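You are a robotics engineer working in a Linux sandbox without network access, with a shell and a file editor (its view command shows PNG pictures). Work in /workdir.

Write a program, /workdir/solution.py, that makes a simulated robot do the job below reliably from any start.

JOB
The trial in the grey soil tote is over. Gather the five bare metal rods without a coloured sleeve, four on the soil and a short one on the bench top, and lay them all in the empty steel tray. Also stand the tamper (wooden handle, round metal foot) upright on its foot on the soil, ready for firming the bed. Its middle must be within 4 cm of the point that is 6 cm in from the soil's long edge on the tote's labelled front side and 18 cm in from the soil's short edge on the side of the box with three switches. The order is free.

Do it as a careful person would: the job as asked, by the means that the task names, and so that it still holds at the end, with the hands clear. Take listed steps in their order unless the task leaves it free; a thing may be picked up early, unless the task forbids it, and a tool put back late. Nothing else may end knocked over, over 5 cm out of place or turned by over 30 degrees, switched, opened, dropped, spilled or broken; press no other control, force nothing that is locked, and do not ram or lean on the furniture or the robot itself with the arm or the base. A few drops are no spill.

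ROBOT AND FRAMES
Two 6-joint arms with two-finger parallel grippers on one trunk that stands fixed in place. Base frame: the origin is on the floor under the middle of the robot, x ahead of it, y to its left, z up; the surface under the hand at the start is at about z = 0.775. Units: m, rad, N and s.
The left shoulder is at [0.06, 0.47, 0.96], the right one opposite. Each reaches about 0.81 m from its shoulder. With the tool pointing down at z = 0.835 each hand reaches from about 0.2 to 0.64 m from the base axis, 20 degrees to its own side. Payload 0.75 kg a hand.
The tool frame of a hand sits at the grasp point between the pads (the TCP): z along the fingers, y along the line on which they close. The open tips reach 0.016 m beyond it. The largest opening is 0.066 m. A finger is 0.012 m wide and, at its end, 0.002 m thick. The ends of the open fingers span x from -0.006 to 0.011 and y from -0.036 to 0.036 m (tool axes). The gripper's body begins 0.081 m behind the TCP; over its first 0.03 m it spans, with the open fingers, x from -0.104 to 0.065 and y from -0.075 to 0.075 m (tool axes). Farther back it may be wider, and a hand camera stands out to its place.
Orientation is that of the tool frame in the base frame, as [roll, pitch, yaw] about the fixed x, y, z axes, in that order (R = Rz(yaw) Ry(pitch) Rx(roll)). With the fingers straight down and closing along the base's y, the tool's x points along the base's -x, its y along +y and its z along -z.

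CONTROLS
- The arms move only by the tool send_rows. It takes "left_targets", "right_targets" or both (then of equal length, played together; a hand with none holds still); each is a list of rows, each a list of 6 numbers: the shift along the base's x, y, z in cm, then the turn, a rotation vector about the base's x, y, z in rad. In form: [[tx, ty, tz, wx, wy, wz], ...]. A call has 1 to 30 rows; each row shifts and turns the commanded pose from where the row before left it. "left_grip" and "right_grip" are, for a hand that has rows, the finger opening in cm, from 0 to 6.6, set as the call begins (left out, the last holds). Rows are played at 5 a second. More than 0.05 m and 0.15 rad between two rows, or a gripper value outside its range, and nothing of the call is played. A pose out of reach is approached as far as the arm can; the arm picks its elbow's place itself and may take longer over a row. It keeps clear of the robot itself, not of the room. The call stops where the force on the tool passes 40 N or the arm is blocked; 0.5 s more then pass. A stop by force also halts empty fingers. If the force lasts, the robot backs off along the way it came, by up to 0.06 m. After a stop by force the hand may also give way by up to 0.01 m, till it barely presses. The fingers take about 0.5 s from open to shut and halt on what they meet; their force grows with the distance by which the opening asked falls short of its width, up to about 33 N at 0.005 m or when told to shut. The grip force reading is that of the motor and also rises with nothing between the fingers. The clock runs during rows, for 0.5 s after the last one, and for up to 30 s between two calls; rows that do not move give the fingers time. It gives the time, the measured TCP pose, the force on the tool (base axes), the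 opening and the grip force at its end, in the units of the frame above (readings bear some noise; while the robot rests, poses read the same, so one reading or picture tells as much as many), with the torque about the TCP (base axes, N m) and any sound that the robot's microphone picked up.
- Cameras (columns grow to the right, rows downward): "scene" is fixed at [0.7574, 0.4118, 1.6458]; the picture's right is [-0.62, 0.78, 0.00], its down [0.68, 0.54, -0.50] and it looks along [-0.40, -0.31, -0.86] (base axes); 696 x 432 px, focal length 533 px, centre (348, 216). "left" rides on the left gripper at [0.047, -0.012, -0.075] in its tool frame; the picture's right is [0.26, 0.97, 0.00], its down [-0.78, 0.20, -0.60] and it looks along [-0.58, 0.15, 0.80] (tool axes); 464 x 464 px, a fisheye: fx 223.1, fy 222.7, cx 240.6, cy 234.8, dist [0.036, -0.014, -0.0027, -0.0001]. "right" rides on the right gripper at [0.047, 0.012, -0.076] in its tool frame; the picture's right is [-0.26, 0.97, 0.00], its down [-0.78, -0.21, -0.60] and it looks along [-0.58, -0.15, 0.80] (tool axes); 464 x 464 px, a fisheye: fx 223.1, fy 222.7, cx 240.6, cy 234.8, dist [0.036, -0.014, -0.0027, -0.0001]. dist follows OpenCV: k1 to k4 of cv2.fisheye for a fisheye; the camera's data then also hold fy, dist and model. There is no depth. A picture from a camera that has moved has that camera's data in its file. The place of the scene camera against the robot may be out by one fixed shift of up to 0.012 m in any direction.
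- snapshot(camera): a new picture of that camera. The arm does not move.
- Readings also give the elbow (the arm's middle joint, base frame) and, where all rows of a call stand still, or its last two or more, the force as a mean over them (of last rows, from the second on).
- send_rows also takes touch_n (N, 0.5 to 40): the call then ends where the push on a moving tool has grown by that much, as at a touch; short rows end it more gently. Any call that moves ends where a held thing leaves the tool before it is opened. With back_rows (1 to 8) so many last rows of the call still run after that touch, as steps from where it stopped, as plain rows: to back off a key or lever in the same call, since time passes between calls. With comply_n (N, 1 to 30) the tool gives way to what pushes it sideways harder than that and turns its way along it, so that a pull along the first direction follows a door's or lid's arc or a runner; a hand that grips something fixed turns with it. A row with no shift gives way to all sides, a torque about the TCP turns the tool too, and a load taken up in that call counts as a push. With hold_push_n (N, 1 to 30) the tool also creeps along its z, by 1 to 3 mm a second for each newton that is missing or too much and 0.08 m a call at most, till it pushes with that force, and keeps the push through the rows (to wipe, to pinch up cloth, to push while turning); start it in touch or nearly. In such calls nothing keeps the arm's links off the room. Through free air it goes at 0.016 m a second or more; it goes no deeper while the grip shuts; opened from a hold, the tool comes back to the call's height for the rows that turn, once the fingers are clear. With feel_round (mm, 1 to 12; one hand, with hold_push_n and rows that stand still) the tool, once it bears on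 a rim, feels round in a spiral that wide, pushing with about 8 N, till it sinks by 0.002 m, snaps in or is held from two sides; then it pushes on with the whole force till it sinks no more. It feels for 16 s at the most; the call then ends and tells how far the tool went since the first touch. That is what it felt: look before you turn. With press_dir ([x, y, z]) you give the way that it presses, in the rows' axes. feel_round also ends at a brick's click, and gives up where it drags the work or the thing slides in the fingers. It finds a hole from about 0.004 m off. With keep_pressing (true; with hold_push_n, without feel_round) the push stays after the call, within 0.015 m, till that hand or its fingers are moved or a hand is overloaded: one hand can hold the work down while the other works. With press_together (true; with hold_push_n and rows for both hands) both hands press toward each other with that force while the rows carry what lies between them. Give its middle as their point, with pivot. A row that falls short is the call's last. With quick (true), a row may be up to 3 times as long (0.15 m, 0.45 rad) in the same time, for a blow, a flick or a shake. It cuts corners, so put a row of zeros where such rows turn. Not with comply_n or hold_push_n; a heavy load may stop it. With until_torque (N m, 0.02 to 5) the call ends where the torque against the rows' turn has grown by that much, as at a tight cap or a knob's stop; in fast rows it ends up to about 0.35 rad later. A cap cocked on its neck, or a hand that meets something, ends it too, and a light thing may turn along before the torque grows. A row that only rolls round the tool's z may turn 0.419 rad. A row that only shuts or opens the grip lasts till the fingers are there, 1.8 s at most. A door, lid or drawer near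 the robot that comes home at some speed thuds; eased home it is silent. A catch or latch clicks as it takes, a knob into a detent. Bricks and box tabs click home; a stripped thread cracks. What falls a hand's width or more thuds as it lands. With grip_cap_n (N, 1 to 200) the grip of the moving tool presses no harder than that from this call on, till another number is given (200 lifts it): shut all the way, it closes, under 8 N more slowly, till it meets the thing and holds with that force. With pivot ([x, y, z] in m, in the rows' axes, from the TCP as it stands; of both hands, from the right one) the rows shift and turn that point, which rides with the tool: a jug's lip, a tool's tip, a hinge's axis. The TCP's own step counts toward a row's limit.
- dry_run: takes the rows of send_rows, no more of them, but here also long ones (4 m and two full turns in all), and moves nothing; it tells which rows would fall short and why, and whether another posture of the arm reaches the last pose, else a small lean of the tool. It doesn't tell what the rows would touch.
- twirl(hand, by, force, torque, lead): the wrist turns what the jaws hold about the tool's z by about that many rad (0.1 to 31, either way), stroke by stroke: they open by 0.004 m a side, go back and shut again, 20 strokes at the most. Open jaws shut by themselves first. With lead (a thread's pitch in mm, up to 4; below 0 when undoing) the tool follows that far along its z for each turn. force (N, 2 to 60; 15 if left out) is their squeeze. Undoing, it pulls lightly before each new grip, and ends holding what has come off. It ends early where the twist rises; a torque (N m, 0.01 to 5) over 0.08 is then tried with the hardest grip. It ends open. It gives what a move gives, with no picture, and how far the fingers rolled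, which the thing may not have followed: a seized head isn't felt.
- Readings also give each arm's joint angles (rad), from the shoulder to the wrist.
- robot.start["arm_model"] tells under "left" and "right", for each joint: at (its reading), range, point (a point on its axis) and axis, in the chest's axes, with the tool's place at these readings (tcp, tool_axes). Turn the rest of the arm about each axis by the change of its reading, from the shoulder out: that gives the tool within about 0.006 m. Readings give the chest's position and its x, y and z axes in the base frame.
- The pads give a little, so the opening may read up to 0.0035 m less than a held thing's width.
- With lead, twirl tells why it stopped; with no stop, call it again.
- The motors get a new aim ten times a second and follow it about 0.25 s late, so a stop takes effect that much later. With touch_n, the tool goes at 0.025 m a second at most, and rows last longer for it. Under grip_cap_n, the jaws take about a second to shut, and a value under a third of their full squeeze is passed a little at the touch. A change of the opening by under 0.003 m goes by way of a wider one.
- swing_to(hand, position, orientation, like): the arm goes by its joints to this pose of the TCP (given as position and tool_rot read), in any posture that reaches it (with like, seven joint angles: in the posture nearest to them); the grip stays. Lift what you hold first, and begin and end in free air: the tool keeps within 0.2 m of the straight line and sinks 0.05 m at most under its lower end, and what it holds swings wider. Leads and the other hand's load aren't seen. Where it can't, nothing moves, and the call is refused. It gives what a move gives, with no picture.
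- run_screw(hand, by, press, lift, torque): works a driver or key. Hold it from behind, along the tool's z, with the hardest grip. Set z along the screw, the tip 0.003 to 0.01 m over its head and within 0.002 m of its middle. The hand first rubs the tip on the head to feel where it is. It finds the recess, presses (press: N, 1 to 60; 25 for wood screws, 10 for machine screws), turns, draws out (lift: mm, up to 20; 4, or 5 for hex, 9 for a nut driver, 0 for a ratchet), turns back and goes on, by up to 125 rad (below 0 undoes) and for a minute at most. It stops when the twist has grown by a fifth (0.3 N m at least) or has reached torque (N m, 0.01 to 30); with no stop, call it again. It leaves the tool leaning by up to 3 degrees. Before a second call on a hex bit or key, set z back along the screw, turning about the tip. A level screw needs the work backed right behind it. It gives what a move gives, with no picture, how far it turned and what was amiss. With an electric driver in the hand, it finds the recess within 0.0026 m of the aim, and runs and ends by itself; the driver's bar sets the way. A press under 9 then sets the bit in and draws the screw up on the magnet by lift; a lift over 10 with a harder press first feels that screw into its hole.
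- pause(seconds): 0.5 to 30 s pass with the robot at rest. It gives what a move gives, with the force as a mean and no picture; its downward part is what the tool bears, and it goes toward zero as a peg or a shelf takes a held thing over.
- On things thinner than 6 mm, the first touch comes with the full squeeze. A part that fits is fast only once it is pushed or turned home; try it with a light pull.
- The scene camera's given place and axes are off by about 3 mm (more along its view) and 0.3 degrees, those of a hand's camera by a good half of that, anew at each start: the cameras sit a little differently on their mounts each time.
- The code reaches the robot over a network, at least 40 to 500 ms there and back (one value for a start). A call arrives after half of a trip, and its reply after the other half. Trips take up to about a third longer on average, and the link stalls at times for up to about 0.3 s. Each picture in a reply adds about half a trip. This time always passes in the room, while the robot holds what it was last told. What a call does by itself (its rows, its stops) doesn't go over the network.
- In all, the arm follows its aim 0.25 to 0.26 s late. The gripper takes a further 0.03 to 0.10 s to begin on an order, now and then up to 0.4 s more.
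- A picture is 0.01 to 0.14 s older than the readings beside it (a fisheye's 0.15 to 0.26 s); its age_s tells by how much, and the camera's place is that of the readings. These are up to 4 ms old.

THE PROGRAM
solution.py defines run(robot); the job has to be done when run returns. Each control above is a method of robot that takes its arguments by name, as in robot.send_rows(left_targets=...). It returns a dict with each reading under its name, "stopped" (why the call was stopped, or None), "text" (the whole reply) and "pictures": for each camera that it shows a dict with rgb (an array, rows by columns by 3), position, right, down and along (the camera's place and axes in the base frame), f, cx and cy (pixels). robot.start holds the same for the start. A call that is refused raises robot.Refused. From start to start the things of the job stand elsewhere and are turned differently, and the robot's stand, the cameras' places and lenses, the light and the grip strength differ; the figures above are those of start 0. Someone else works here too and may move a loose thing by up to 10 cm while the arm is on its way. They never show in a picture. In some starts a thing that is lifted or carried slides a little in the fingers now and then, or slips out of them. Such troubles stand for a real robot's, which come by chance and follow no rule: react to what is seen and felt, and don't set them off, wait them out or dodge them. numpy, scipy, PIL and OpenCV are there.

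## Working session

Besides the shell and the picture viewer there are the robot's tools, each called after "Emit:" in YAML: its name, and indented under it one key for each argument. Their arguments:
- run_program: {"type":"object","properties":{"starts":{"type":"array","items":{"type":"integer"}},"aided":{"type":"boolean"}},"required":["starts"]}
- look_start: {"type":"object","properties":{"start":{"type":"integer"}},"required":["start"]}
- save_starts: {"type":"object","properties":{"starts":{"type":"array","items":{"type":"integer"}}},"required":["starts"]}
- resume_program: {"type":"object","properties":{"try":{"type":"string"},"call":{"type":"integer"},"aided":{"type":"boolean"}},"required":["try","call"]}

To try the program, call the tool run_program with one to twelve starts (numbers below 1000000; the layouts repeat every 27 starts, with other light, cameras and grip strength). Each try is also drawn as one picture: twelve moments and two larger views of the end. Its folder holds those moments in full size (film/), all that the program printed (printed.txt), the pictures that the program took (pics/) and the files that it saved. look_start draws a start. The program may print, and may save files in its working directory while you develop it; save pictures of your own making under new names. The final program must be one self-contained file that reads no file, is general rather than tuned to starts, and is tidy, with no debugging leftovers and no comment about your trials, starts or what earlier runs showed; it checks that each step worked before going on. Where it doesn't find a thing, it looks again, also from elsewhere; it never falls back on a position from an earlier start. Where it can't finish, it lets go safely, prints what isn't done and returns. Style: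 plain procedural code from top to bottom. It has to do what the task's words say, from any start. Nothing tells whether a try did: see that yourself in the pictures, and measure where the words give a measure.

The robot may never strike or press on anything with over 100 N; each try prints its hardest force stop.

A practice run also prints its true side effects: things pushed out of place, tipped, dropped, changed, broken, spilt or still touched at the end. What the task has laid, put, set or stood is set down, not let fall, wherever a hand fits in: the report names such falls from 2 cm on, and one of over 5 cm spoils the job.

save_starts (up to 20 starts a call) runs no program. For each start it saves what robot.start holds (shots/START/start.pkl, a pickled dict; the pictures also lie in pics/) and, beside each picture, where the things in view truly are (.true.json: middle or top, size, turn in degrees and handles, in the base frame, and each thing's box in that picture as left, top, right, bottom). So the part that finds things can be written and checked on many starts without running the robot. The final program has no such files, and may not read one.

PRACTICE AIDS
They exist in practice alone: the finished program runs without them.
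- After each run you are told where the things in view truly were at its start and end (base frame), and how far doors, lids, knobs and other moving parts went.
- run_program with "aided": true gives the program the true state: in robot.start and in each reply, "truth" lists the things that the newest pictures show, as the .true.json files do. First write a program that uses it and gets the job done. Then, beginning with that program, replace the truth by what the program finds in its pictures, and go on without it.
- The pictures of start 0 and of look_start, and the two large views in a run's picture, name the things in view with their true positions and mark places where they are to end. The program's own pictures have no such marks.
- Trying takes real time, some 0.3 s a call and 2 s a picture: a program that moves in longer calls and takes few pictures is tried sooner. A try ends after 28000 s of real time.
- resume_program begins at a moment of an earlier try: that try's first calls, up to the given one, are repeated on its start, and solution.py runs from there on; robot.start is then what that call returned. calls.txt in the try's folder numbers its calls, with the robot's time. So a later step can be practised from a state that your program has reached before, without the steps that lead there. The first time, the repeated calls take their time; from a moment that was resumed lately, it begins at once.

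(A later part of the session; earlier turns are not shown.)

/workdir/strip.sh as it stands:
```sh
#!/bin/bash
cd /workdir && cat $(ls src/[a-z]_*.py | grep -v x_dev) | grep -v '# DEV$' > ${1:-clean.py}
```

```bash
cd /workdir && sed -n 1200,1590p solution.py
```

```text
def over_tray(world, picture):
    """Whether a picture was taken from where it can look into the tray."""
    return 'hand_axes' not in picture or np.linalg.norm(picture['position'][:2] - world['tray'][:2]) < 0.2


def take_in(world, picture):
    """Add what a picture shows of the things that are still sought."""
    areas = search_areas(world, picture)
    if ('tray' in world['sought'] or over_tray(world, picture)) and see_tray(world, picture):
        world['sought'].discard('tray')
    if 'tamper' in world['sought'] and see_tamper(world, picture, areas, world['best_fit']):
        missed_there = any(misses_near(world, side, world['tamper']['foot']) for side in SHOULDER)
        doubtful = missed_there and 'hand_axes' not in picture
        world['best_fit'] = FAINT_FIT + 0.01 if doubtful else world['tamper']['quality']
        if world['best_fit'] > CLEAR_FIT:
            world['sought'].remove('tamper')
    for ground, area in areas.items():
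        for rod in find_rods(picture, world, ground, *area, 0.0015):
            far_aside = abs(to_local(rod['place'], world['tote'])[1]) > 0.4
            if rod['strength'] > 0.45 and (all(rod['ends_seen']) or not far_aside):
                add_loose(world, rod, picture['located'])
    if 'tray' not in world['sought'] and over_tray(world, picture):
        for rod in see_laid_rods(world, picture):
            if rods_missing(world) > 0:
                add_loose(world, rod, picture['located'])


def park(robot, arm, world):
    if np.linalg.norm(arm['pose'][:3] - PARKED[arm['side']][:3]) > 0.05:
        travel(robot, arm, world, PARKED[arm['side']], WIDE_OPEN)


def free_hand(robot, arms, world, side):
    """The arm of this side, with the other one out of its way."""
    park(robot, arms['right' if side == 'left' else 'left'], world)
    return arms[side]


def look_at(robot, arm, world, spot, z=1.05, yaws=np.linspace(-1.5, 1.5, 13)):
    travel(robot, arm, world, view_pose(arm, spot, z, yaws), None if arm['load'] else WIDE_OPEN)
    return hand_picture(robot, arm, world)


def scene_picture(robot):
    raw = robot.snapshot(camera='scene')['pictures']['scene']
    return dict(prepared(raw, colour_cast(raw)), located=True)


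def survey(robot, arms, world):
    """With the hands out of the way, find everything anew.  What the scene camera misses, the hands' cameras seek."""
    for arm in arms.values():
        park(robot, arm, world)
    world.update(scene=scene_picture(robot), loose=[], sought={'tray', 'tamper'}, best_fit=FAINT_FIT)
    for rod in world['laid']:
        rod['seen'] = False
    take_in(world, world['scene'])
    lookouts = [(side, to_world(np.array(spot), world['tote'])) for side, spot in LOOKOUTS]
    for side, spot in [('left', world['tray'])] * (world['tray'] is not NOWHERE) + lookouts:
        if world['sought'] or rods_missing(world) > 0:
            take_in(world, look_at(robot, free_hand(robot, arms, world, side), world, spot))
    if world['best_fit'] > FAINT_FIT:
        world['sought'].discard('tamper')
    hidden = [rod for rod in world['laid'] if not rod['seen']][:max(rods_missing(world), 0)]
    world['laid'] = [rod for rod in world['laid'] if rod['seen']] + hidden


# ---------------------------------------------------------------- picking up and setting down

def pad_place(pose):
    return pose[:2] + (tool_axes(pose) @ PAD)[:2]


def close_on(robot, arm, grasp, hover, narrowest, widest):
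    """From above a pose, go down and grip.  Unless the fingers meet something that wide, they let go and rise again."""
    gripped = False
    if (settle(robot, arm, drawn_back(grasp, hover), 0.002, 0.007)
            and sink(robot, arm, drawn_back(grasp, -0.003)) < 0.013):
        opening = arm['gap']
        gripped = set_fingers(robot, arm, 0) and narrowest < arm['gap'] < widest
        if not gripped:
            set_fingers(robot, arm, opening)
    if not gripped:
        glide(robot, arm, [drawn_back(arm['pose'], 0.06)], 0.015)
    return gripped


def take_load(arm, balls):
    """Note what the hand now holds, as balls in tool axes."""
    axes = tool_axes(arm['pose'])
    arm['load'] = [((centre - arm['pose'][:3]) @ axes, radius) for centre, radius in balls]


def let_go(robot, arm, opening):
    """Take the pressure off, open the fingers by this much and draw them away."""
    arm['load'] = []
    play(robot, arm, [[0, 0, 0.3, 0, 0, 0]])
    play(robot, arm, [[0, 0, 0.1, 0, 0, 0]] * 3, arm['gap'] + opening)
    glide(robot, arm, [drawn_back(arm['pose'], 0.07)], 0.018)


def set_down(robot, arm, pose, opening, slack):
    """From above a pose, lower the load till it rests there and let go.  Tells whether that was done."""
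    if settle(robot, arm, above(pose, 0.03), 0.004, 0.008) and touch_down(robot, arm, pose[2]):
        if arm['pose'][2] < pose[2] + slack:
            let_go(robot, arm, opening)
            return True
    if arm['load']:
        glide(robot, arm, [above(arm['pose'], 0.05)], 0.015)
    return False


def put_back(robot, arm, world, grasp):
    """Set a load that can't be delivered down where it was taken from, or else right where the hand is."""
    if arm['load'] and travel(robot, arm, world, above(grasp, 0.06), may_lean=0.5):
        set_down(robot, arm, grasp, 0.03, 0.05)
    if arm['load']:
        touch_down(robot, arm, BENCH)
        let_go(robot, arm, 0.03)


def whole(rod):
    """The rod, with an end that was hidden put where a rod of the usual length would have it."""
    extra = max(ROD_LENGTH - rod['length'], 0) * (not all(rod['ends_seen']))
    shift = extra / 2 * (int(rod['ends_seen'][0]) - int(rod['ends_seen'][1]))
    return dict(rod, place=rod['place'] + np.r_[shift * heading(rod['place'][2]), 0], length=rod['length'] + extra)


def opening_for(world, rod):
    """The fingers' opening for a rod: wider where its neighbours leave room."""
    room = spacing(rod_lines(rod['place'][None, :2], rod['place'][2:], 0.06), neighbours(world, rod))[0]
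    return float(np.clip(2 * room - 0.06, ROD_OPENING, ROD_OPENING + 0.007))


def see_rod_again(robot, arm, world, rod, grasp):
    """Go near a rod and look at it.  Gives where it is now, or None."""
    if rod['ground'] == TRAY_FLOOR:
        picture = look_at(robot, arm, world, world['tray'], 1.0)
        if not see_tray(world, picture):
            return None
        found = [new for new in see_laid_rods(world, picture) if picture['located'] and mismatch(new, rod) < 1] + [rod]
    elif travel(robot, arm, world, raised(arm, drawn_back(grasp, 0.095), grasp[2] + 0.095, 1.0), WIDE_OPEN):
        picture = hand_picture(robot, arm, world)
        found = find_rods(picture, world, rod['ground'], rod['place'][:2], (0.13, 0.13), 0.001)
        found = [new for new in found if (sure(new) or mismatch(new, rod) < 1)
                 and not any(mismatch(new, other) < mismatch(new, rod) for other in neighbours(world, rod))]
        found.sort(key=lambda new: mismatch(new, rod))
    else:
        return None
    return (merged(rod, found[0]) if mismatch(found[0], rod) < 1 else found[0]) if found else None


def pick_rod(robot, arm, world, rod, grasp):
    """Grip a rod and lift it.  Gives how it lies in the hand, or None."""
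    for _ in range(3):
        seen = see_rod_again(robot, arm, world, rod, grasp)
        if seen is None:
            return None
        rod.update(seen)
        opening, before = opening_for(world, rod), grasp
        grasp, cost = plan_rod_grasp(arm, world, whole(rod), opening, before)
        if cost >= FORBIDDEN:
            return None
        if np.linalg.norm(grasp[:2] - before[:2]) < 0.025 and abs(grasp[3] - before[3]) < 0.3:
            break
    else:
        return None
    if rod['ground'] == TRAY_FLOOR and not travel(robot, arm, world, above(grasp, 0.08)):
        return None
    widest = 0.028 if misses_near(world, arm['side'], rod['place']) or rod['ground'] == TRAY_FLOOR else 0.02
    if not (settle(robot, arm, drawn_back(grasp, 0.05), 0.006, 0.012, opening)
            and close_on(robot, arm, grasp, 0.026, 0.01, widest)):
        return None
    world['loose'] = [other for other in world['loose'] if other is not rod]
    rod, pose = whole(rod), arm['pose']
    shift = (pad_place(pose) - rod['place'][:2]) @ heading(pose[3])
    line = rod_lines((pad_place(pose) - shift * heading(pose[3]))[None], pose[3:4], rod['length'] - 0.02)[0]
    take_load(arm, [(np.r_[spot, rod['ground'] + ROD_AXIS], 0.013) for spot in line])
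    near_wall = rod['ground'] == SOIL and outside(line, world['tote'], TOTE_MOUTH).max() > -0.035
    glide(robot, arm, [pose + np.r_[near_wall * 0.008 * unit(world['tote'][:2] - pose[:2]), 0.055, 0, 0, 0]], 0.015)
    return dict(length=max(rod['length'], 0.11), shift=shift, pitch=pose[5], grasp=pose)


def move_rod(robot, arm, world, rod, grasp):
    """Carry a rod into the tray.  Tells whether it was then seen there."""
    held = pick_rod(robot, arm, world, rod, grasp)
    if held is None:
        return False
    for attempt in range(3):
        if not arm['load']:
            return False
        lay, cost = plan_lay(arm, world, held)
        if outside(lay, world['tray'], TRAY_RIM) < 0:
            picture = look_at(robot, arm, world, world['tray'], 1.0 + 0.03 * attempt, lay[3:4])
            if arm['slipped'] or not see_tray(world, picture):
                continue
            lay, cost = plan_lay(arm, world, held)
        if (cost < FORBIDDEN and travel(robot, arm, world, above(lay, 0.075))
                and set_down(robot, arm, lay, 0.014, 0.014 + 0.012 * attempt)):
            if outside(lay, world['tray'], TRAY_RIM) > 0:
                return False
            middle = pad_place(lay) - held['shift'] * heading(lay[3])
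            world['laid'].append(dict(place=np.r_[middle, lay[3]], length=held['length'], seen=False))
            picture = look_at(robot, arm, world, world['tray'], 1.02)
            if see_tray(world, picture):
                see_laid_rods(world, picture)
            return world['laid'][-1]['seen']
    put_back(robot, arm, world, held['grasp'])
    return False


def tamper_in_place(world):
    """Whether the tamper was set down on the soil, not dropped there, and is seen standing at its goal."""
    return (world['stood'] and 'tamper' not in world['sought'] and not world['tamper']['lying']
            and np.linalg.norm(world['tamper']['foot'] - tamper_goal(world)) < 0.025)


def handle_place(tamper):
    return tamper['foot'] + HANDLE_GRIP * tamper['axis']


def pick_tamper(robot, arm, world, grasp):
    """Grip the tamper and lift it.  Gives how it hangs in the hand, or None."""
    for _ in range(4):
        before = world['tamper']
        standoff = drawn_back(grasp, 0.09 if before['lying'] else 0.05) - np.r_[0.055 * tool_axes(grasp)[:, 2], 0, 0, 0]
        if not travel(robot, arm, world, standoff, WIDE_OPEN):
            return None
        area = {before['ground']: (handle_place(before)[:2], (0.12, 0.12))}
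        if not see_tamper(world, hand_picture(robot, arm, world), area):
            return None
        tamper = world['tamper']
        shift = handle_place(tamper) - handle_place(before)
        if np.linalg.norm(shift) < 0.015 and tamper['axis'] @ before['axis'] > 0.98:
            break
        grasp, cost = plan_tamper_grasp(arm, world)
        if cost >= FORBIDDEN:
            return None
    else:
        return None
    if tamper['lying']:
        set_fingers(robot, arm, HANDLE_OPENING)
    by_foot = abs(tamper['axis'] @ tool_axes(grasp)[:, 1]) > 0.7
    shift = tamper['foot'] - before['foot'] if by_foot else shift
    if not close_on(robot, arm, grasp + np.r_[shift, 0, 0, 0], 0.036, *((0.007, 0.018) if by_foot else (0.02, 0.036))):
        return None
    take_load(arm, tamper_balls(tamper))
    world.update(tamper=None, stood=False)
    pose, axes = arm['pose'], tool_axes(arm['pose'])
    from_wall = np.clip(FOOT_RADIUS + 0.025 - outside(tamper['foot'], world['tote'], TOTE_RIM), 0, 0.025)
    away = (tamper['ground'] == BENCH) * from_wall * unit(tamper['foot'][:2] - world['tote'][:2])
    settle(robot, arm, pose + np.r_[away, 0.04, 0, 0, 0], 0.02, 0.02)
    return dict(foot=(tamper['foot'] - pose[:3]) @ axes * [1, 0, 1], axis=tamper['axis'] @ axes,
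                by_foot=by_foot, grasp=pose)


def move_tamper(robot, arm, world, grasp):
    """Stand the tamper on the soil.  Tells whether it was then seen standing at its goal."""
    held = pick_tamper(robot, arm, world, grasp)
    if held is None:
        return False
    for _ in range(3):
        if not arm['load']:
            return False
        rest, cost = plan_tamper_rest(arm, world, held)
        if cost >= FORBIDDEN or not travel(robot, arm, world, above(rest, 0.07), may_lean=0.5):
            continue
        hand_picture(robot, arm, world)
        if set_down(robot, arm, rest, 0.04, 0.04):
            foot, axis = rest[:3] + tool_axes(rest) @ held['foot'], tool_axes(rest) @ held['axis']
            ground = float(ground_under(foot, world))
            world.update(tamper=dict(foot=foot, axis=axis, ground=ground, lying=held['by_foot']), stood=ground == SOIL)
            area = {ground: (handle_place(world['tamper'])[:2], (0.12, 0.12))}
            return see_tamper(world, hand_picture(robot, arm, world), area) and tamper_in_place(world)
    put_back(robot, arm, world, held['grasp'])
    return False


# ---------------------------------------------------------------- the job

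def spot_of(thing):
    return thing['foot'] if 'foot' in thing else thing['place']


def best_hand(arms, world, thing):
    """How to take up a rod or the tamper: cost, side, thing and grasp.  None if neither hand can."""
    ways = []
    for side, detour in (('left', 0), ('right', DETOUR)):
        misses = len(misses_near(world, side, spot_of(thing)))
        if misses < MOST_MISSES and all(way['cost'] > detour for way in ways):
            if thing is world['tamper']:
                grasp, cost = plan_tamper_grasp(arms[side], world)
            else:
                grasp, cost = plan_rod_grasp(arms[side], world, whole(thing), opening_for(world, thing))
                cost += detour
            if cost < FORBIDDEN:
                ways.append(dict(cost=cost + 2 * misses, side=side, thing=thing, grasp=grasp))
    return min(ways, key=lambda way: way['cost'], default=None)


def next_carry(arms, world):
    """What to carry next: first the rods on the soil, which may cover the tamper's goal, then what is easiest."""
    rods = [rod for rod in world['loose'] if sure(rod) or rods_missing(world) > 0]
    rods.sort(key=lambda rod: (not sure(rod), -rod['strength']))
    room = (ROD_COUNT - len(world['laid'])) * ('tray' not in world['sought'])
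    ways = [way for way in [best_hand(arms, world, rod) for rod in rods if room] if way][:room]
    ways.sort(key=lambda way: way['cost'])
    urgent = [way for way in ways if way['thing']['ground'] != BENCH and sure(way['thing'])]
    if urgent:
        return min(urgent, key=lambda way: way['cost'] - 10 * way['thing']['place'][1])
    if 'tamper' not in world['sought'] and not tamper_in_place(world) and not (ways and ways[0]['cost'] < 1):
        ways.insert(0, best_hand(arms, world, world['tamper']))
    return next(filter(None, ways), None)


def carry(robot, arms, world, way):
    """Carry one thing.  Tells whether it was then seen in its place."""
    arm, thing = free_hand(robot, arms, world, way['side']), way['thing']
    spot, laid = spot_of(thing), len(world['laid'])
    if thing is world['tamper']:
        worked = move_tamper(robot, arm, world, way['grasp'])
    else:
        worked = move_rod(robot, arm, world, thing, way['grasp'])
    if not worked and not arm['slipped'] and len(world['laid']) == laid:
        world['misses'].append((way['side'], spot, way['grasp']))
    arm['slipped'] = False
    return worked


def wake(robot, side):
    """An arm's state, with the arm brought out of the scene camera's view of the bench."""
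    arm = dict(side=side, offset=np.zeros(3), slack=np.zeros(3), located=False, load=[], slipped=False,
               cast=colour_cast(robot.start['pictures'][side]))
    take_readings(arm, robot.start)
    glide(robot, arm, [PARKED[side]], 0.04, WIDE_OPEN)
    return arm


def report(world):
    undone = []
    laid = sum(rod['seen'] for rod in world['laid'])
    if laid < ROD_COUNT:
        undone.append(f'{ROD_COUNT - laid} of the rods not seen laid in the tray')
    if not tamper_in_place(world):
        undone.append('the tamper not stood at its place on the soil')
    if undone:
        print('Not done: ' + '; '.join(undone) + '.')
    else:
        print('Done: the rods lie in the tray and the tamper stands on the soil.')


def see_room(robot, arm):
    """A record of the room, begun with the tote and the bench's edge.  None if no camera shows the tote."""
    for camera in ('scene', arm['side'], 'scene'):
        if camera == 'scene':
            picture = scene_picture(robot)
        else:
            glide(robot, arm, [OVERVIEW])
            robot.pause(seconds=PICTURE_AGE)
            picture = prepared(robot.snapshot(camera=camera)['pictures'][camera], arm['cast'])
            glide(robot, arm, [PARKED[camera]])
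        tote, quality = find_tote(picture)
        if quality > 0.26:
            return dict(tote=tote, edge=find_bench_edge(picture, tote), tray=NOWHERE, tamper=None, stood=False,
                        loose=[], laid=[], misses=[])
    return None


def run(robot):
    """Find the things and carry them one by one.  After any carry that fails, and at the end, look at all anew."""
    arms = {side: wake(robot, side) for side in ('right', 'left')}
    world = see_room(robot, arms['left'])
    if world is None:
        print('Not done: the tote was not found, so neither the rods nor the tamper were moved.')
        return
    survey(robot, arms, world)
    surveyed = True
    for _ in range(MOST_STEPS):
        way = next_carry(arms, world)
        if way is None and surveyed:
            break
        surveyed = way is None or not carry(robot, arms, world, way)
        if surveyed:
            survey(robot, arms, world)
    for arm in arms.values():
        park(robot, arm, world)
    report(world)
```

```bash
cd /workdir && sed -i 's/\btrial\b/guess/g' src/e_register.py && ./strip.sh && cp clean.py solution.py && grep -n "guess" solution.py && awk 'length>120' solution.py | wc -l && python3 t_unused.py 2>&1 | tail -5; md5sum solution.py; cp solution.py final_v1.py
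```

```text
597:        def misses(guess):
598:            camera = shifted(picture, guess)
605:            change = least_squares(lambda guess: np.r_[(misses(guess) * weights[:, None]).ravel() / 0.002,
606:                                                       guess[:3] / (doubt / 4), guess[3:] / doubt], change).x
0
unused ['run'] dup []
play UNDEFINED {'options'}
grid UNDEFINED {'axes'}
no docstring ['heading', 'across', 'unit', 'wrap', 'to_world', 'disc', 'blurred', 'tool_axes', 'finger_points', 'body_points', 'ground_under', 'above', 'reach_cost', 'rod_lines', 'neighbours', 'tamper_goal', 'same_rod', 'rods_missing', 'park', 'look_at', 'scene_picture', 'pad_place', 'handle_place', 'spot_of', 'report']
56adf0b10f09dfdbb7c67d8fd1f288e9  solution.py
```

Emit:
run_program:
  starts: [4000,4001,4002,4003,4004,4005,4006,4007,4008,4009,4010,4011]
  aided: false

```text
start 4000: the program ran to its end; ended at 363 s after 206 calls; force stops 0; side effects: rod across was dropped, not set down; picture: runs/038_start4000/film.png
truly, at the start (base frame, m): top metal rod middle [0.622, 0.256, 0.856], turned -87.0 degrees; steel tray top [0.355, 0.115, 0.778], turned 10.0 degrees; thick metal rod middle [0.625, 0.201, 0.857], turned -92.0 degrees; long metal rod middle [0.63, 0.14, 0.858], turned -86.0 degrees; bottom metal rod middle [0.626, 0.108, 0.857], turned -91.0 degrees; short metal rod middle [0.394, -0.067, 0.785], turned -90.0 degrees; soil tamper middle [0.261, -0.104, 0.842], turned -175.0 degrees; near soil patch top [0.605, 0.21, 0.848], turned -90.0 degrees; steel tray middle [0.355, 0.115, 0.787], turned 10.0 degrees
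truly, at the end (base frame, m): top metal rod middle [0.311, 0.107, 0.789], turned -172.0 degrees; steel tray top [0.359, 0.115, 0.778], turned 11.0 degrees; thick metal rod middle [0.247, 0.093, 0.791], turned -170.0 degrees; long metal rod middle [0.351, 0.113, 0.791], turned 10.0 degrees; bottom metal rod middle [0.401, 0.126, 0.789], turned 9.0 degrees; short metal rod middle [0.431, 0.124, 0.789], turned 9.0 degrees; soil tamper middle [0.61, 0.211, 0.914], turned -128.0 degrees; near soil patch top [0.605, 0.21, 0.848], turned -90.0 degrees
truly, parts that move: high spot switch turns from -18 (shut) to 18 (open) degrees: 18 at the start, 18 to 18 on the way, 18 at the end; light bar switch turns from -18 (shut) to 18 (open) degrees: 18 at the start, 18 to 18 on the way, 18 at the end
The load slipped out of the fingers.
Done: the rods lie in the tray and the tamper stands on the soil.

start 4001: the program ran to its end; ended at 320 s after 169 calls; force stops 0; side effects: none; picture: runs/038_start4001/film.png
truly, at the start (base frame, m): top metal rod middle [0.622, 0.256, 0.856], turned -87.0 degrees; steel tray top [0.327, 0.199, 0.778], turned -85.0 degrees; thick metal rod middle [0.625, 0.201, 0.857], turned -92.0 degrees; long metal rod middle [0.63, 0.14, 0.858], turned -86.0 degrees; bottom metal rod middle [0.626, 0.108, 0.857], turned -91.0 degrees; short metal rod middle [0.394, -0.067, 0.785], turned -90.0 degrees; soil tamper middle [0.264, -0.116, 0.842], turned -161.0 degrees; near soil patch top [0.605, 0.21, 0.848], turned -90.0 degrees; steel tray middle [0.327, 0.199, 0.787], turned -85.0 degrees; soil probe middle [0.61, 0.55, 0.785], turned 0.0 degrees
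truly, at the end (base frame, m): top metal rod middle [0.317, 0.3, 0.789], turned -85.0 degrees; steel tray top [0.327, 0.199, 0.778], turned -85.0 degrees; thick metal rod middle [0.321, 0.256, 0.791], turned 95.0 degrees; long metal rod middle [0.33, 0.203, 0.79], turned 94.0 degrees; bottom metal rod middle [0.334, 0.149, 0.789], turned 94.0 degrees; short metal rod middle [0.332, 0.099, 0.789], turned -85.0 degrees; soil tamper middle [0.607, 0.212, 0.914], turned -115.0 degrees; near soil patch top [0.605, 0.21, 0.848], turned -90.0 degrees
truly, parts that move: high spot switch turns from -18 (shut) to 18 (open) degrees: 18 at the start, 18 to 18 on the way, 18 at the end; light bar switch turns from -18 (shut) to 18 (open) degrees: 18 at the start, 18 to 18 on the way, 18 at the end
Done: the rods lie in the tray and the tamper stands on the soil.

start 4002: the program ran to its end; ended at 288 s after 173 calls; force stops 0; side effects: none; picture: runs/038_start4002/film.png
truly, at the start (base frame, m): top metal rod middle [0.672, 0.305, 0.856], turned -87.0 degrees; steel tray top [0.39, 0.246, 0.778], turned 170.0 degrees; thick metal rod middle [0.675, 0.251, 0.857], turned -92.0 degrees; long metal rod middle [0.681, 0.19, 0.858], turned -86.0 degrees; bottom metal rod middle [0.676, 0.157, 0.857], turned -91.0 degrees; short metal rod middle [0.444, -0.017, 0.785], turned -90.0 degrees; soil tamper middle [0.304, -0.095, 0.842], turned 76.0 degrees; near soil patch top [0.655, 0.26, 0.848], turned -90.0 degrees; steel tray middle [0.39, 0.246, 0.787], turned 170.0 degrees
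truly, at the end (base frame, m): top metal rod middle [0.298, 0.266, 0.789], turned -10.0 degrees; steel tray top [0.386, 0.247, 0.778], turned 170.0 degrees; thick metal rod middle [0.344, 0.26, 0.791], turned -11.0 degrees; long metal rod middle [0.388, 0.251, 0.791], turned -10.0 degrees; bottom metal rod middle [0.432, 0.243, 0.789], turned -10.0 degrees; short metal rod middle [0.485, 0.234, 0.789], turned 170.0 degrees; soil tamper middle [0.662, 0.265, 0.914], turned 124.0 degrees; near soil patch top [0.655, 0.26, 0.848], turned -90.0 degrees
truly, parts that move: high spot switch turns from -18 (shut) to 18 (open) degrees: 18 at the start, 18 to 18 on the way, 18 at the end; light bar switch turns from -18 (shut) to 18 (open) degrees: 18 at the start, 18 to 18 on the way, 18 at the end
Done: the rods lie in the tray and the tamper stands on the soil.

start 4003: the program ran to its end; ended at 319 s after 173 calls; force stops 1, the hardest at 40 N; side effects: none; picture: runs/038_start4003/film.png
truly, at the start (base frame, m): top metal rod middle [0.622, 0.306, 0.856], turned -87.0 degrees; steel tray top [0.416, 0.216, 0.778], turned 95.0 degrees; thick metal rod middle [0.625, 0.251, 0.857], turned -92.0 degrees; long metal rod middle [0.63, 0.19, 0.858], turned -86.0 degrees; bottom metal rod middle [0.626, 0.158, 0.857], turned -91.0 degrees; short metal rod middle [0.394, -0.017, 0.785], turned -90.0 degrees; soil tamper middle [0.276, -0.104, 0.842], turned 161.0 degrees; near soil patch top [0.605, 0.26, 0.848], turned -90.0 degrees; steel tray middle [0.416, 0.216, 0.787], turned 95.0 degrees
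truly, at the end (base frame, m): top metal rod middle [0.407, 0.327, 0.789], turned -84.0 degrees; steel tray top [0.415, 0.212, 0.778], turned 95.0 degrees; thick metal rod middle [0.412, 0.27, 0.791], turned -85.0 degrees; long metal rod middle [0.423, 0.216, 0.791], turned -84.0 degrees; bottom metal rod middle [0.429, 0.176, 0.789], turned -87.0 degrees; short metal rod middle [0.422, 0.141, 0.789], turned 96.0 degrees; soil tamper middle [0.611, 0.257, 0.914], turned -151.0 degrees; near soil patch top [0.605, 0.26, 0.848], turned -90.0 degrees
truly, parts that move: high spot switch turns from -18 (shut) to 18 (open) degrees: 18 at the start, 18 to 18 on the way, 18 at the end
Done: the rods lie in the tray and the tamper stands on the soil.

start 4004: the program ran to its end; ended at 316 s after 166 calls; force stops 0; side effects: none; picture: runs/038_start4004/film.png
truly, at the start (base frame, m): top metal rod middle [0.622, 0.255, 0.856], turned -87.0 degrees; steel tray top [0.406, 0.184, 0.778], turned -96.0 degrees; thick metal rod middle [0.625, 0.201, 0.857], turned -92.0 degrees; long metal rod middle [0.63, 0.14, 0.858], turned -86.0 degrees; bottom metal rod middle [0.626, 0.107, 0.857], turned -91.0 degrees; short metal rod middle [0.394, -0.067, 0.785], turned -90.0 degrees; soil tamper middle [0.305, -0.183, 0.842], turned 15.0 degrees; near soil patch top [0.605, 0.21, 0.848], turned -90.0 degrees; steel tray middle [0.406, 0.184, 0.787], turned -96.0 degrees
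truly, at the end (base frame, m): top metal rod middle [0.415, 0.283, 0.789], turned -95.0 degrees; steel tray top [0.404, 0.17, 0.778], turned -95.0 degrees; thick metal rod middle [0.41, 0.231, 0.791], turned -95.0 degrees; long metal rod middle [0.399, 0.174, 0.791], turned -96.0 degrees; bottom metal rod middle [0.394, 0.122, 0.789], turned -96.0 degrees; short metal rod middle [0.394, 0.075, 0.789], turned -95.0 degrees; soil tamper middle [0.608, 0.219, 0.914], turned 52.0 degrees; near soil patch top [0.605, 0.21, 0.848], turned -90.0 degrees
truly, parts that move: high spot switch turns from -18 (shut) to 18 (open) degrees: 18 at the start, 18 to 18 on the way, 18 at the end; light bar switch turns from -18 (shut) to 18 (open) degrees: 18 at the start, 18 to 18 on the way, 18 at the end
Done: the rods lie in the tray and the tamper stands on the soil.

start 4005: the program ran to its end; ended at 376 s after 190 calls; force stops 0; side effects: none; picture: runs/038_start4005/film.png
truly, at the start (base frame, m): top metal rod middle [0.622, 0.306, 0.856], turned -87.0 degrees; steel tray top [0.37, 0.229, 0.778], turned -75.0 degrees; thick metal rod middle [0.625, 0.251, 0.857], turned -92.0 degrees; long metal rod middle [0.63, 0.19, 0.858], turned -86.0 degrees; bottom metal rod middle [0.626, 0.158, 0.857], turned -91.0 degrees; short metal rod middle [0.394, -0.017, 0.785], turned -90.0 degrees; soil tamper middle [0.303, -0.141, 0.842], turned -105.0 degrees; near soil patch top [0.605, 0.26, 0.848], turned -90.0 degrees; steel tray middle [0.37, 0.229, 0.787], turned -75.0 degrees
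truly, at the end (base frame, m): top metal rod middle [0.337, 0.338, 0.789], turned -73.0 degrees; steel tray top [0.372, 0.222, 0.778], turned -75.0 degrees; thick metal rod middle [0.346, 0.294, 0.791], turned -72.0 degrees; long metal rod middle [0.379, 0.199, 0.791], turned -75.0 degrees; bottom metal rod middle [0.377, 0.224, 0.789], turned 106.0 degrees; short metal rod middle [0.392, 0.143, 0.789], turned -73.0 degrees; soil tamper middle [0.606, 0.267, 0.916], turned -39.0 degrees; near soil patch top [0.605, 0.26, 0.848], turned -90.0 degrees
truly, parts that move: high spot switch turns from -18 (shut) to 18 (open) degrees: 18 at the start, 18 to 18 on the way, 18 at the end; light bar switch turns from -18 (shut) to 18 (open) degrees: 18 at the start, 18 to 18 on the way, 18 at the end
Done: the rods lie in the tray and the tamper stands on the soil.

start 4006: the program ran to its end; ended at 292 s after 176 calls; force stops 0; side effects: none; picture: runs/038_start4006/film.png
truly, at the start (base frame, m): top metal rod middle [0.622, 0.255, 0.856], turned -87.0 degrees; steel tray top [0.343, 0.174, 0.778], turned -7.0 degrees; thick metal rod middle [0.625, 0.201, 0.857], turned -92.0 degrees; long metal rod middle [0.63, 0.14, 0.858], turned -86.0 degrees; bottom metal rod middle [0.626, 0.107, 0.857], turned -91.0 degrees; short metal rod middle [0.394, -0.064, 0.785], turned -90.0 degrees; soil tamper middle [0.374, -0.17, 0.842], turned 180.0 degrees; near soil patch top [0.605, 0.21, 0.848], turned -90.0 degrees; steel tray middle [0.343, 0.174, 0.787], turned -7.0 degrees
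truly, at the end (base frame, m): top metal rod middle [0.238, 0.179, 0.789], turned 171.0 degrees; steel tray top [0.342, 0.174, 0.778], turned -7.0 degrees; thick metal rod middle [0.287, 0.174, 0.791], turned 173.0 degrees; long metal rod middle [0.342, 0.171, 0.79], turned -8.0 degrees; bottom metal rod middle [0.397, 0.163, 0.789], turned -7.0 degrees; short metal rod middle [0.425, 0.16, 0.789], turned 174.0 degrees; soil tamper middle [0.608, 0.205, 0.914], turned 175.0 degrees; near soil patch top [0.605, 0.21, 0.848], turned -90.0 degrees
truly, parts that move: high spot switch turns from -18 (shut) to 18 (open) degrees: 18 at the start, 18 to 18 on the way, 18 at the end; light bar switch turns from -18 (shut) to 18 (open) degrees: 18 at the start, 18 to 18 on the way, 18 at the end
Done: the rods lie in the tray and the tamper stands on the soil.

start 4007: the program ran to its end; ended at 309 s after 175 calls; force stops 0; side effects: none; picture: runs/038_start4007/film.png
truly, at the start (base frame, m): top metal rod middle [0.622, 0.255, 0.856], turned -87.0 degrees; steel tray top [0.325, 0.285, 0.778], turned 101.0 degrees; thick metal rod middle [0.625, 0.201, 0.857], turned -92.0 degrees; long metal rod middle [0.63, 0.14, 0.858], turned -86.0 degrees; bottom metal rod middle [0.626, 0.107, 0.857], turned -91.0 degrees; short metal rod middle [0.394, -0.067, 0.785], turned -90.0 degrees; soil tamper middle [0.39, -0.13, 0.842], turned -1.0 degrees; near soil patch top [0.605, 0.21, 0.848], turned -90.0 degrees; steel tray middle [0.325, 0.285, 0.787], turned 101.0 degrees
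truly, at the end (base frame, m): top metal rod middle [0.323, 0.34, 0.789], turned 93.0 degrees; steel tray top [0.326, 0.28, 0.778], turned 101.0 degrees; thick metal rod middle [0.314, 0.369, 0.791], turned 100.0 degrees; long metal rod middle [0.346, 0.239, 0.791], turned 99.0 degrees; bottom metal rod middle [0.355, 0.175, 0.789], turned 100.0 degrees; short metal rod middle [0.328, 0.289, 0.789], turned -79.0 degrees; soil tamper middle [0.608, 0.21, 0.914], turned 2.0 degrees; near soil patch top [0.605, 0.21, 0.848], turned -90.0 degrees; steel tray middle [0.326, 0.28, 0.787], turned 101.0 degrees
truly, parts that move: high spot switch turns from -18 (shut) to 18 (open) degrees: 18 at the start, 18 to 18 on the way, 18 at the end; light bar switch turns from -18 (shut) to 18 (open) degrees: 18 at the start, 18 to 18 on the way, 18 at the end
Done: the rods lie in the tray and the tamper stands on the soil.

start 4008: the program ran to its end; ended at 306 s after 172 calls; force stops 0; side effects: none; picture: runs/038_start4008/film.png
truly, at the start (base frame, m): top metal rod middle [0.622, 0.255, 0.856], turned -87.0 degrees; steel tray top [0.379, 0.192, 0.778], turned 92.0 degrees; thick metal rod middle [0.625, 0.201, 0.857], turned -92.0 degrees; long metal rod middle [0.63, 0.14, 0.858], turned -86.0 degrees; bottom metal rod middle [0.626, 0.107, 0.857], turned -91.0 degrees; short metal rod middle [0.394, -0.067, 0.785], turned -90.0 degrees; soil tamper middle [0.397, -0.137, 0.842], turned -85.0 degrees; near soil patch top [0.605, 0.21, 0.848], turned -90.0 degrees; steel tray middle [0.379, 0.192, 0.787], turned 92.0 degrees
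truly, at the end (base frame, m): top metal rod middle [0.38, 0.287, 0.789], turned -88.0 degrees; steel tray top [0.38, 0.183, 0.778], turned 92.0 degrees; thick metal rod middle [0.381, 0.237, 0.791], turned 92.0 degrees; long metal rod middle [0.381, 0.198, 0.791], turned -85.0 degrees; bottom metal rod middle [0.385, 0.156, 0.789], turned 85.0 degrees; short metal rod middle [0.38, 0.109, 0.789], turned 92.0 degrees; soil tamper middle [0.61, 0.213, 0.914], turned -66.0 degrees; near soil patch top [0.605, 0.21, 0.848], turned -90.0 degrees
truly, parts that move: high spot switch turns from -18 (shut) to 18 (open) degrees: 18 at the start, 18 to 18 on the way, 18 at the end; light bar switch turns from -18 (shut) to 18 (open) degrees: 18 at the start, 18 to 18 on the way, 18 at the end
Done: the rods lie in the tray and the tamper stands on the soil.

start 4009: the program ran to its end; ended at 324 s after 162 calls; force stops 0; side effects: none; picture: runs/038_start4009/film.png
truly, at the start (base frame, m): top metal rod middle [0.622, 0.256, 0.856], turned -87.0 degrees; steel tray top [0.366, 0.283, 0.778], turned -58.0 degrees; thick metal rod middle [0.625, 0.201, 0.857], turned -92.0 degrees; long metal rod middle [0.63, 0.14, 0.858], turned -86.0 degrees; bottom metal rod middle [0.626, 0.108, 0.857], turned -91.0 degrees; short metal rod middle [0.394, -0.067, 0.785], turned -90.0 degrees; soil tamper middle [0.356, 0.018, 0.843], turned -74.0 degrees; near soil patch top [0.605, 0.21, 0.848], turned -90.0 degrees; steel tray middle [0.366, 0.283, 0.787], turned -58.0 degrees; sleeved rod middle [0.71, -0.52, 0.855], turned 60.0 degrees; sleeved rod middle [0.71, -0.4, 0.855], turned -40.0 degrees; sleeved rod middle [0.77, -0.46, 0.855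], turned -150.0 degrees; sleeved rod middle [0.77, -0.52, 0.855], turned -100.0 degrees; rod rack middle [0.74, -0.43, 0.796], turned -90.0 degrees; sleeved rod middle [0.77, -0.4, 0.855], turned 160.0 degrees; sleeved rod middle [0.77, -0.34, 0.855], turned 110.0 degrees
truly, at the end (base frame, m): top metal rod middle [0.315, 0.355, 0.789], turned 115.0 degrees; steel tray top [0.366, 0.284, 0.778], turned -58.0 degrees; thick metal rod middle [0.333, 0.33, 0.791], turned -84.0 degrees; long metal rod middle [0.389, 0.251, 0.791], turned -58.0 degrees; bottom metal rod middle [0.416, 0.212, 0.789], turned -59.0 degrees; short metal rod middle [0.366, 0.279, 0.789], turned -57.0 degrees; soil tamper middle [0.616, 0.214, 0.914], turned -40.0 degrees; near soil patch top [0.605, 0.21, 0.848], turned -90.0 degrees; steel tray middle [0.366, 0.284, 0.787], turned -58.0 degrees
truly, parts that move: high spot switch turns from -18 (shut) to 18 (open) degrees: 18 at the start, 18 to 18 on the way, 18 at the end; light bar switch turns from -18 (shut) to 18 (open) degrees: 18 at the start, 18 to 18 on the way, 18 at the end
Done: the rods lie in the tray and the tamper stands on the soil.

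start 4010: the program ran to its end; ended at 314 s after 175 calls; force stops 0; side effects: none; picture: runs/038_start4010/film.png
truly, at the start (base frame, m): top metal rod middle [0.622, 0.255, 0.856], turned -87.0 degrees; steel tray top [0.389, 0.187, 0.778], turned -175.0 degrees; thick metal rod middle [0.625, 0.201, 0.857], turned -92.0 degrees; long metal rod middle [0.63, 0.14, 0.858], turned -86.0 degrees; bottom metal rod middle [0.626, 0.107, 0.857], turned -91.0 degrees; short metal rod middle [0.394, -0.067, 0.785], turned -90.0 degrees; soil tamper middle [0.245, -0.073, 0.842], turned -108.0 degrees; near soil patch top [0.605, 0.21, 0.848], turned -90.0 degrees; steel tray middle [0.389, 0.187, 0.787], turned -175.0 degrees; soil probe middle [0.61, 0.55, 0.785], turned 0.0 degrees
truly, at the end (base frame, m): top metal rod middle [0.282, 0.176, 0.789], turned -176.0 degrees; steel tray top [0.389, 0.187, 0.778], turned -175.0 degrees; thick metal rod middle [0.335, 0.185, 0.79], turned 5.0 degrees; long metal rod middle [0.382, 0.19, 0.79], turned 4.0 degrees; bottom metal rod middle [0.432, 0.193, 0.789], turned 4.0 degrees; short metal rod middle [0.468, 0.197, 0.789], turned 5.0 degrees; soil tamper middle [0.611, 0.202, 0.914], turned -70.0 degrees; near soil patch top [0.605, 0.21, 0.848], turned -90.0 degrees
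truly, parts that move: high spot switch turns from -18 (shut) to 18 (open) degrees: 18 at the start, 18 to 18 on the way, 18 at the end; light bar switch turns from -18 (shut) to 18 (open) degrees: 18 at the start, 18 to 18 on the way, 18 at the end
Done: the rods lie in the tray and the tamper stands on the soil.

start 4011: the program ran to its end; ended at 274 s after 166 calls; force stops 1, the hardest at 40 N; side effects: none; picture: runs/038_start4011/film.png
truly, at the start (base frame, m): top metal rod middle [0.622, 0.306, 0.856], turned -87.0 degrees; steel tray top [0.345, 0.185, 0.778], turned 112.0 degrees; thick metal rod middle [0.625, 0.251, 0.857], turned -92.0 degrees; long metal rod middle [0.63, 0.19, 0.858], turned -86.0 degrees; bottom metal rod middle [0.626, 0.158, 0.857], turned -91.0 degrees; short metal rod middle [0.394, -0.017, 0.785], turned -90.0 degrees; soil tamper middle [0.268, -0.061, 0.842], turned 1.0 degrees; near soil patch top [0.605, 0.26, 0.848], turned -90.0 degrees; steel tray middle [0.345, 0.185, 0.787], turned 112.0 degrees
truly, at the end (base frame, m): top metal rod middle [0.306, 0.275, 0.789], turned -69.0 degrees; steel tray top [0.344, 0.187, 0.778], turned 112.0 degrees; thick metal rod middle [0.324, 0.229, 0.791], turned -70.0 degrees; long metal rod middle [0.344, 0.179, 0.791], turned 112.0 degrees; bottom metal rod middle [0.364, 0.136, 0.789], turned 112.0 degrees; short metal rod middle [0.372, 0.098, 0.789], turned 114.0 degrees; soil tamper middle [0.61, 0.261, 0.914], turned 51.0 degrees; near soil patch top [0.605, 0.26, 0.848], turned -90.0 degrees
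truly, parts that move: high spot switch turns from -18 (shut) to 18 (open) degrees: 18 at the start, 18 to 18 on the way, 18 at the end; light bar switch turns from -18 (shut) to 18 (open) degrees: 18 at the start, 18 to 18 on the way, 18 at the end
Done: the rods lie in the tray and the tamper stands on the soil.
```

View /workdir/runs/038_start4000/film.png

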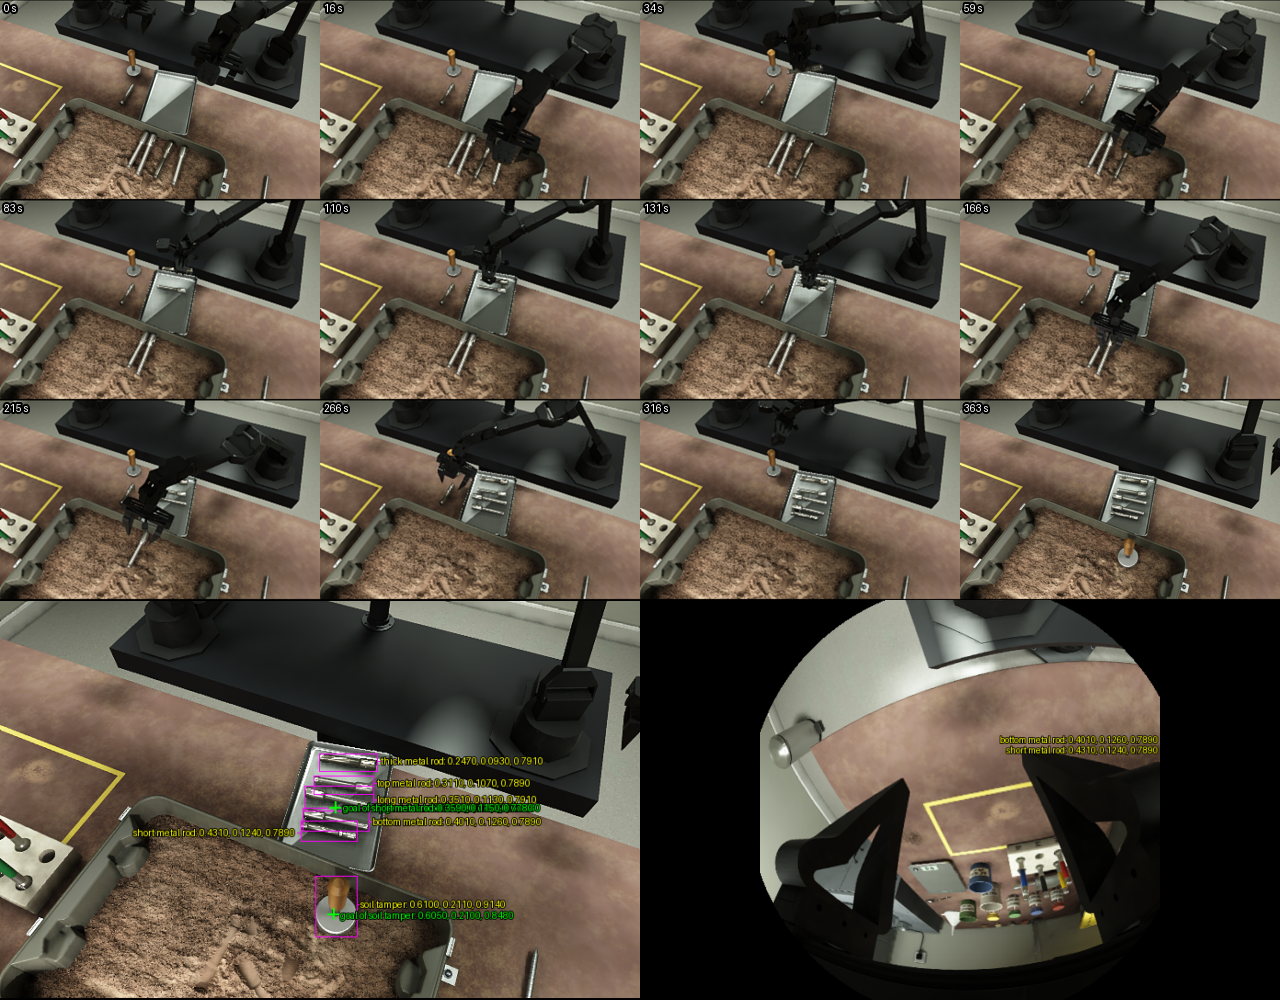

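```bash
cd /workdir/runs/038_start4000 && ls . pics film | head -80; cat printed.txt; cut -c1-220 calls.txt | head -110
```

```text
.:
calls.txt
film
film.png
pics
printed.txt
solution.py

film:
00_0s.png
01_16s.png
02_34s.png
03_59s.png
04_83s.png
05_110s.png
06_131s.png
07_166s.png
08_215s.png
09_266s.png
10_316s.png
11_363s.png

pics:
000_left.json
000_left.png
000_right.json
000_right.png
000_scene.json
000_scene.png
004_scene.json
004_scene.png
005_scene.json
005_scene.png
009_left.json
009_left.png
024_left.json
024_left.png
029_scene.json
029_scene.png
034_left.json
034_left.png
039_left.json
039_left.png
053_left.json
053_left.png
069_left.json
069_left.png
072_left.json
072_left.png
088_left.json
088_left.png
103_left.json
103_left.png
109_left.json
109_left.png
126_left.json
126_left.png
141_left.json
141_left.png
147_left.json
147_left.png
162_left.json
162_left.png
176_left.json
176_left.png
180_left.json
180_left.png
194_left.json
194_left.png
209_left.json
209_left.png
214_left.json
214_left.png
229_left.json
229_left.png
237_left.json
237_left.png
242_scene.json
242_scene.png
The load slipped out of the fingers.
Done: the rods lie in the tray and the tamper stands on the soil.
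1 3.5 s send_rows
2 6.2 s send_rows
3 6.5 s snapshot
4 7.8 s snapshot
5 16.4 s send_rows
6 17.7 s pause
7 17.9 s snapshot
8 20.5 s send_rows
9 21.9 s send_rows
10 23.0 s send_rows
11 24.5 s send_rows
12 25.9 s send_rows
13 27.6 s send_rows
14 29.2 s send_rows
15 30.6 s send_rows
16 34.2 s send_rows
17 35.6 s send_rows
18 36.8 s pause
19 37.0 s snapshot
20 40.0 s send_rows
21 43.8 s send_rows
22 44.9 s send_rows
23 45.2 s snapshot
24 50.8 s send_rows
25 52.1 s send_rows
26 53.4 s pause
27 53.6 s snapshot
28 58.7 s send_rows
29 60.1 s send_rows
30 61.4 s pause
31 61.6 s snapshot
32 64.2 s send_rows
33 65.5 s send_rows
34 67.1 s send_rows
35 68.4 s send_rows
36 70.2 s send_rows
37 71.7 s send_rows
38 73.1 s send_rows
39 76.5 s send_rows
40 77.8 s send_rows
41 79.1 s pause
42 79.3 s snapshot
43 82.7 s send_rows
44 84.2 s send_rows
45 85.4 s send_rows
46 89.1 s send_rows
47 91.3 s send_rows
48 92.2 s send_rows
49 93.6 s send_rows
50 95.3 s send_rows
51 98.7 s send_rows
52 99.9 s send_rows
53 101.2 s pause
54 101.4 s snapshot
55 104.3 s send_rows
56 105.5 s pause
57 105.7 s snapshot
58 110.4 s send_rows
59 111.8 s send_rows
60 113.3 s send_rows
61 114.7 s send_rows
62 116.2 s send_rows
63 117.7 s send_rows
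64 119.4 s send_rows
65 121.0 s send_rows
66 123.3 s send_rows
67 124.5 s send_rows
68 125.6 s send_rows
69 126.9 s pause
70 127.1 s snapshot
71 130.1 s send_rows
72 131.5 s send_rows
73 132.6 s send_rows
74 136.2 s send_rows
75 138.3 s send_rows
76 139.3 s send_rows
77 140.6 s send_rows
78 142.4 s send_rows
79 145.7 s send_rows
80 146.9 s send_rows
81 148.1 s pause
82 148.3 s snapshot
83 156.3 s send_rows
84 157.7 s send_rows
85 159.0 s send_rows
86 160.3 s pause
87 160.5 s snapshot
88 163.1 s send_rows
89 164.4 s send_rows
90 165.8 s send_rows
91 166.9 s send_rows
92 168.5 s send_rows
93 169.8 s send_rows
94 171.5 s send_rows
95 173.1 s send_rows
96 174.4 s send_rows
97 178.2 s send_rows
98 179.5 s send_rows
99 180.6 s send_rows
100 182.0 s send_rows
101 183.2 s pause
102 183.5 s snapshot
103 186.6 s send_rows
104 187.9 s send_rows
105 189.5 s send_rows
106 193.6 s send_rows
107 195.8 s send_rows
108 196.8 s send_rows
109 198.1 s send_rows
110 199.8 s send_rows
```

```bash
cd /workdir && python3 -c "
from PIL import Image
d='runs/038_start4000/pics/'
names=['024_left','029_scene','034_left','039_left','069_left','072_left','088_left','103_left']
W=Image.new('RGB',(464*4,464*2))
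for k,n in enumerate(names):
    im=Image.open(d+n+'.png').convert('RGB')
    if 'scene' in n: im=im.crop((230,60,462,292)).resize((464,464))
    W.paste(im,(464*(k%4),464*(k//4)))
W.save('/tmp/m4000.png')
"; md5sum solution.py final_v1.py; sed -n 110,210p runs/038_start4000/calls.txt | tr '\n' ';'
```

```text
56adf0b10f09dfdbb7c67d8fd1f288e9  solution.py
56adf0b10f09dfdbb7c67d8fd1f288e9  final_v1.py
110 199.8 s send_rows;111 203.4 s send_rows;112 204.7 s send_rows;113 205.9 s send_rows;114 207.1 s pause;115 207.4 s snapshot;116 215.1 s send_rows;117 216.7 s send_rows;118 218.0 s send_rows;119 219.3 s pause;120 219.5 s snapshot;121 222.1 s send_rows;122 223.4 s send_rows;123 224.8 s send_rows;124 226.5 s send_rows;125 227.9 s send_rows;126 229.6 s send_rows;127 231.2 s send_rows;128 235.1 s send_rows;129 236.4 s send_rows;130 237.6 s send_rows;131 238.9 s send_rows;132 240.2 s pause;133 240.4 s snapshot;134 243.6 s send_rows;135 244.8 s send_rows;136 246.3 s send_rows;137 250.5 s send_rows;138 251.4 s send_rows;139 252.8 s send_rows;140 254.5 s send_rows;141 255.7 s send_rows;142 259.0 s send_rows;143 260.3 s send_rows;144 261.5 s send_rows;145 262.8 s pause;146 263.0 s snapshot;147 266.5 s send_rows;148 267.7 s pause;149 268.0 s snapshot;150 270.5 s send_rows;151 271.9 s send_rows;152 273.0 s send_rows;153 274.6 s send_rows;154 275.7 s send_rows;155 277.1 s send_rows;156 278.8 s send_rows;157 280.3 s send_rows;158 283.9 s send_rows;159 285.2 s send_rows;160 286.4 s send_rows;161 287.7 s pause;162 287.9 s snapshot;163 290.9 s send_rows;164 292.1 s send_rows;165 293.6 s send_rows;166 294.8 s send_rows;167 298.7 s send_rows;168 299.7 s send_rows;169 301.0 s send_rows;170 302.8 s send_rows;171 303.9 s send_rows;172 307.5 s send_rows;173 308.9 s send_rows;174 310.0 s send_rows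;175 311.3 s pause;176 311.5 s snapshot;177 316.4 s send_rows;178 317.8 s send_rows;179 319.0 s pause;180 319.3 s snapshot;181 321.8 s send_rows;182 323.0 s send_rows;183 324.2 s send_rows;184 325.9 s send_rows;185 327.1 s send_rows;186 329.0 s send_rows;187 330.5 s send_rows;188 332.1 s send_rows;189 333.5 s send_rows;190 337.4 s send_rows;191 338.8 s send_rows;192 341.1 s send_rows;193 342.3 s pause;194 342.6 s snapshot;195 344.7 s send_rows;196 348.6 s send_rows;197 349.6 s send_rows;198 350.9 s send_rows;199 352.6 s send_rows;200 353.9 s pause;201 354.1 s snapshot;202 356.3 s send_rows;203 360.2 s send_rows;204 361.5 s send_rows;205 362.7 s send_rows;206 362.9 s snapshot;
```

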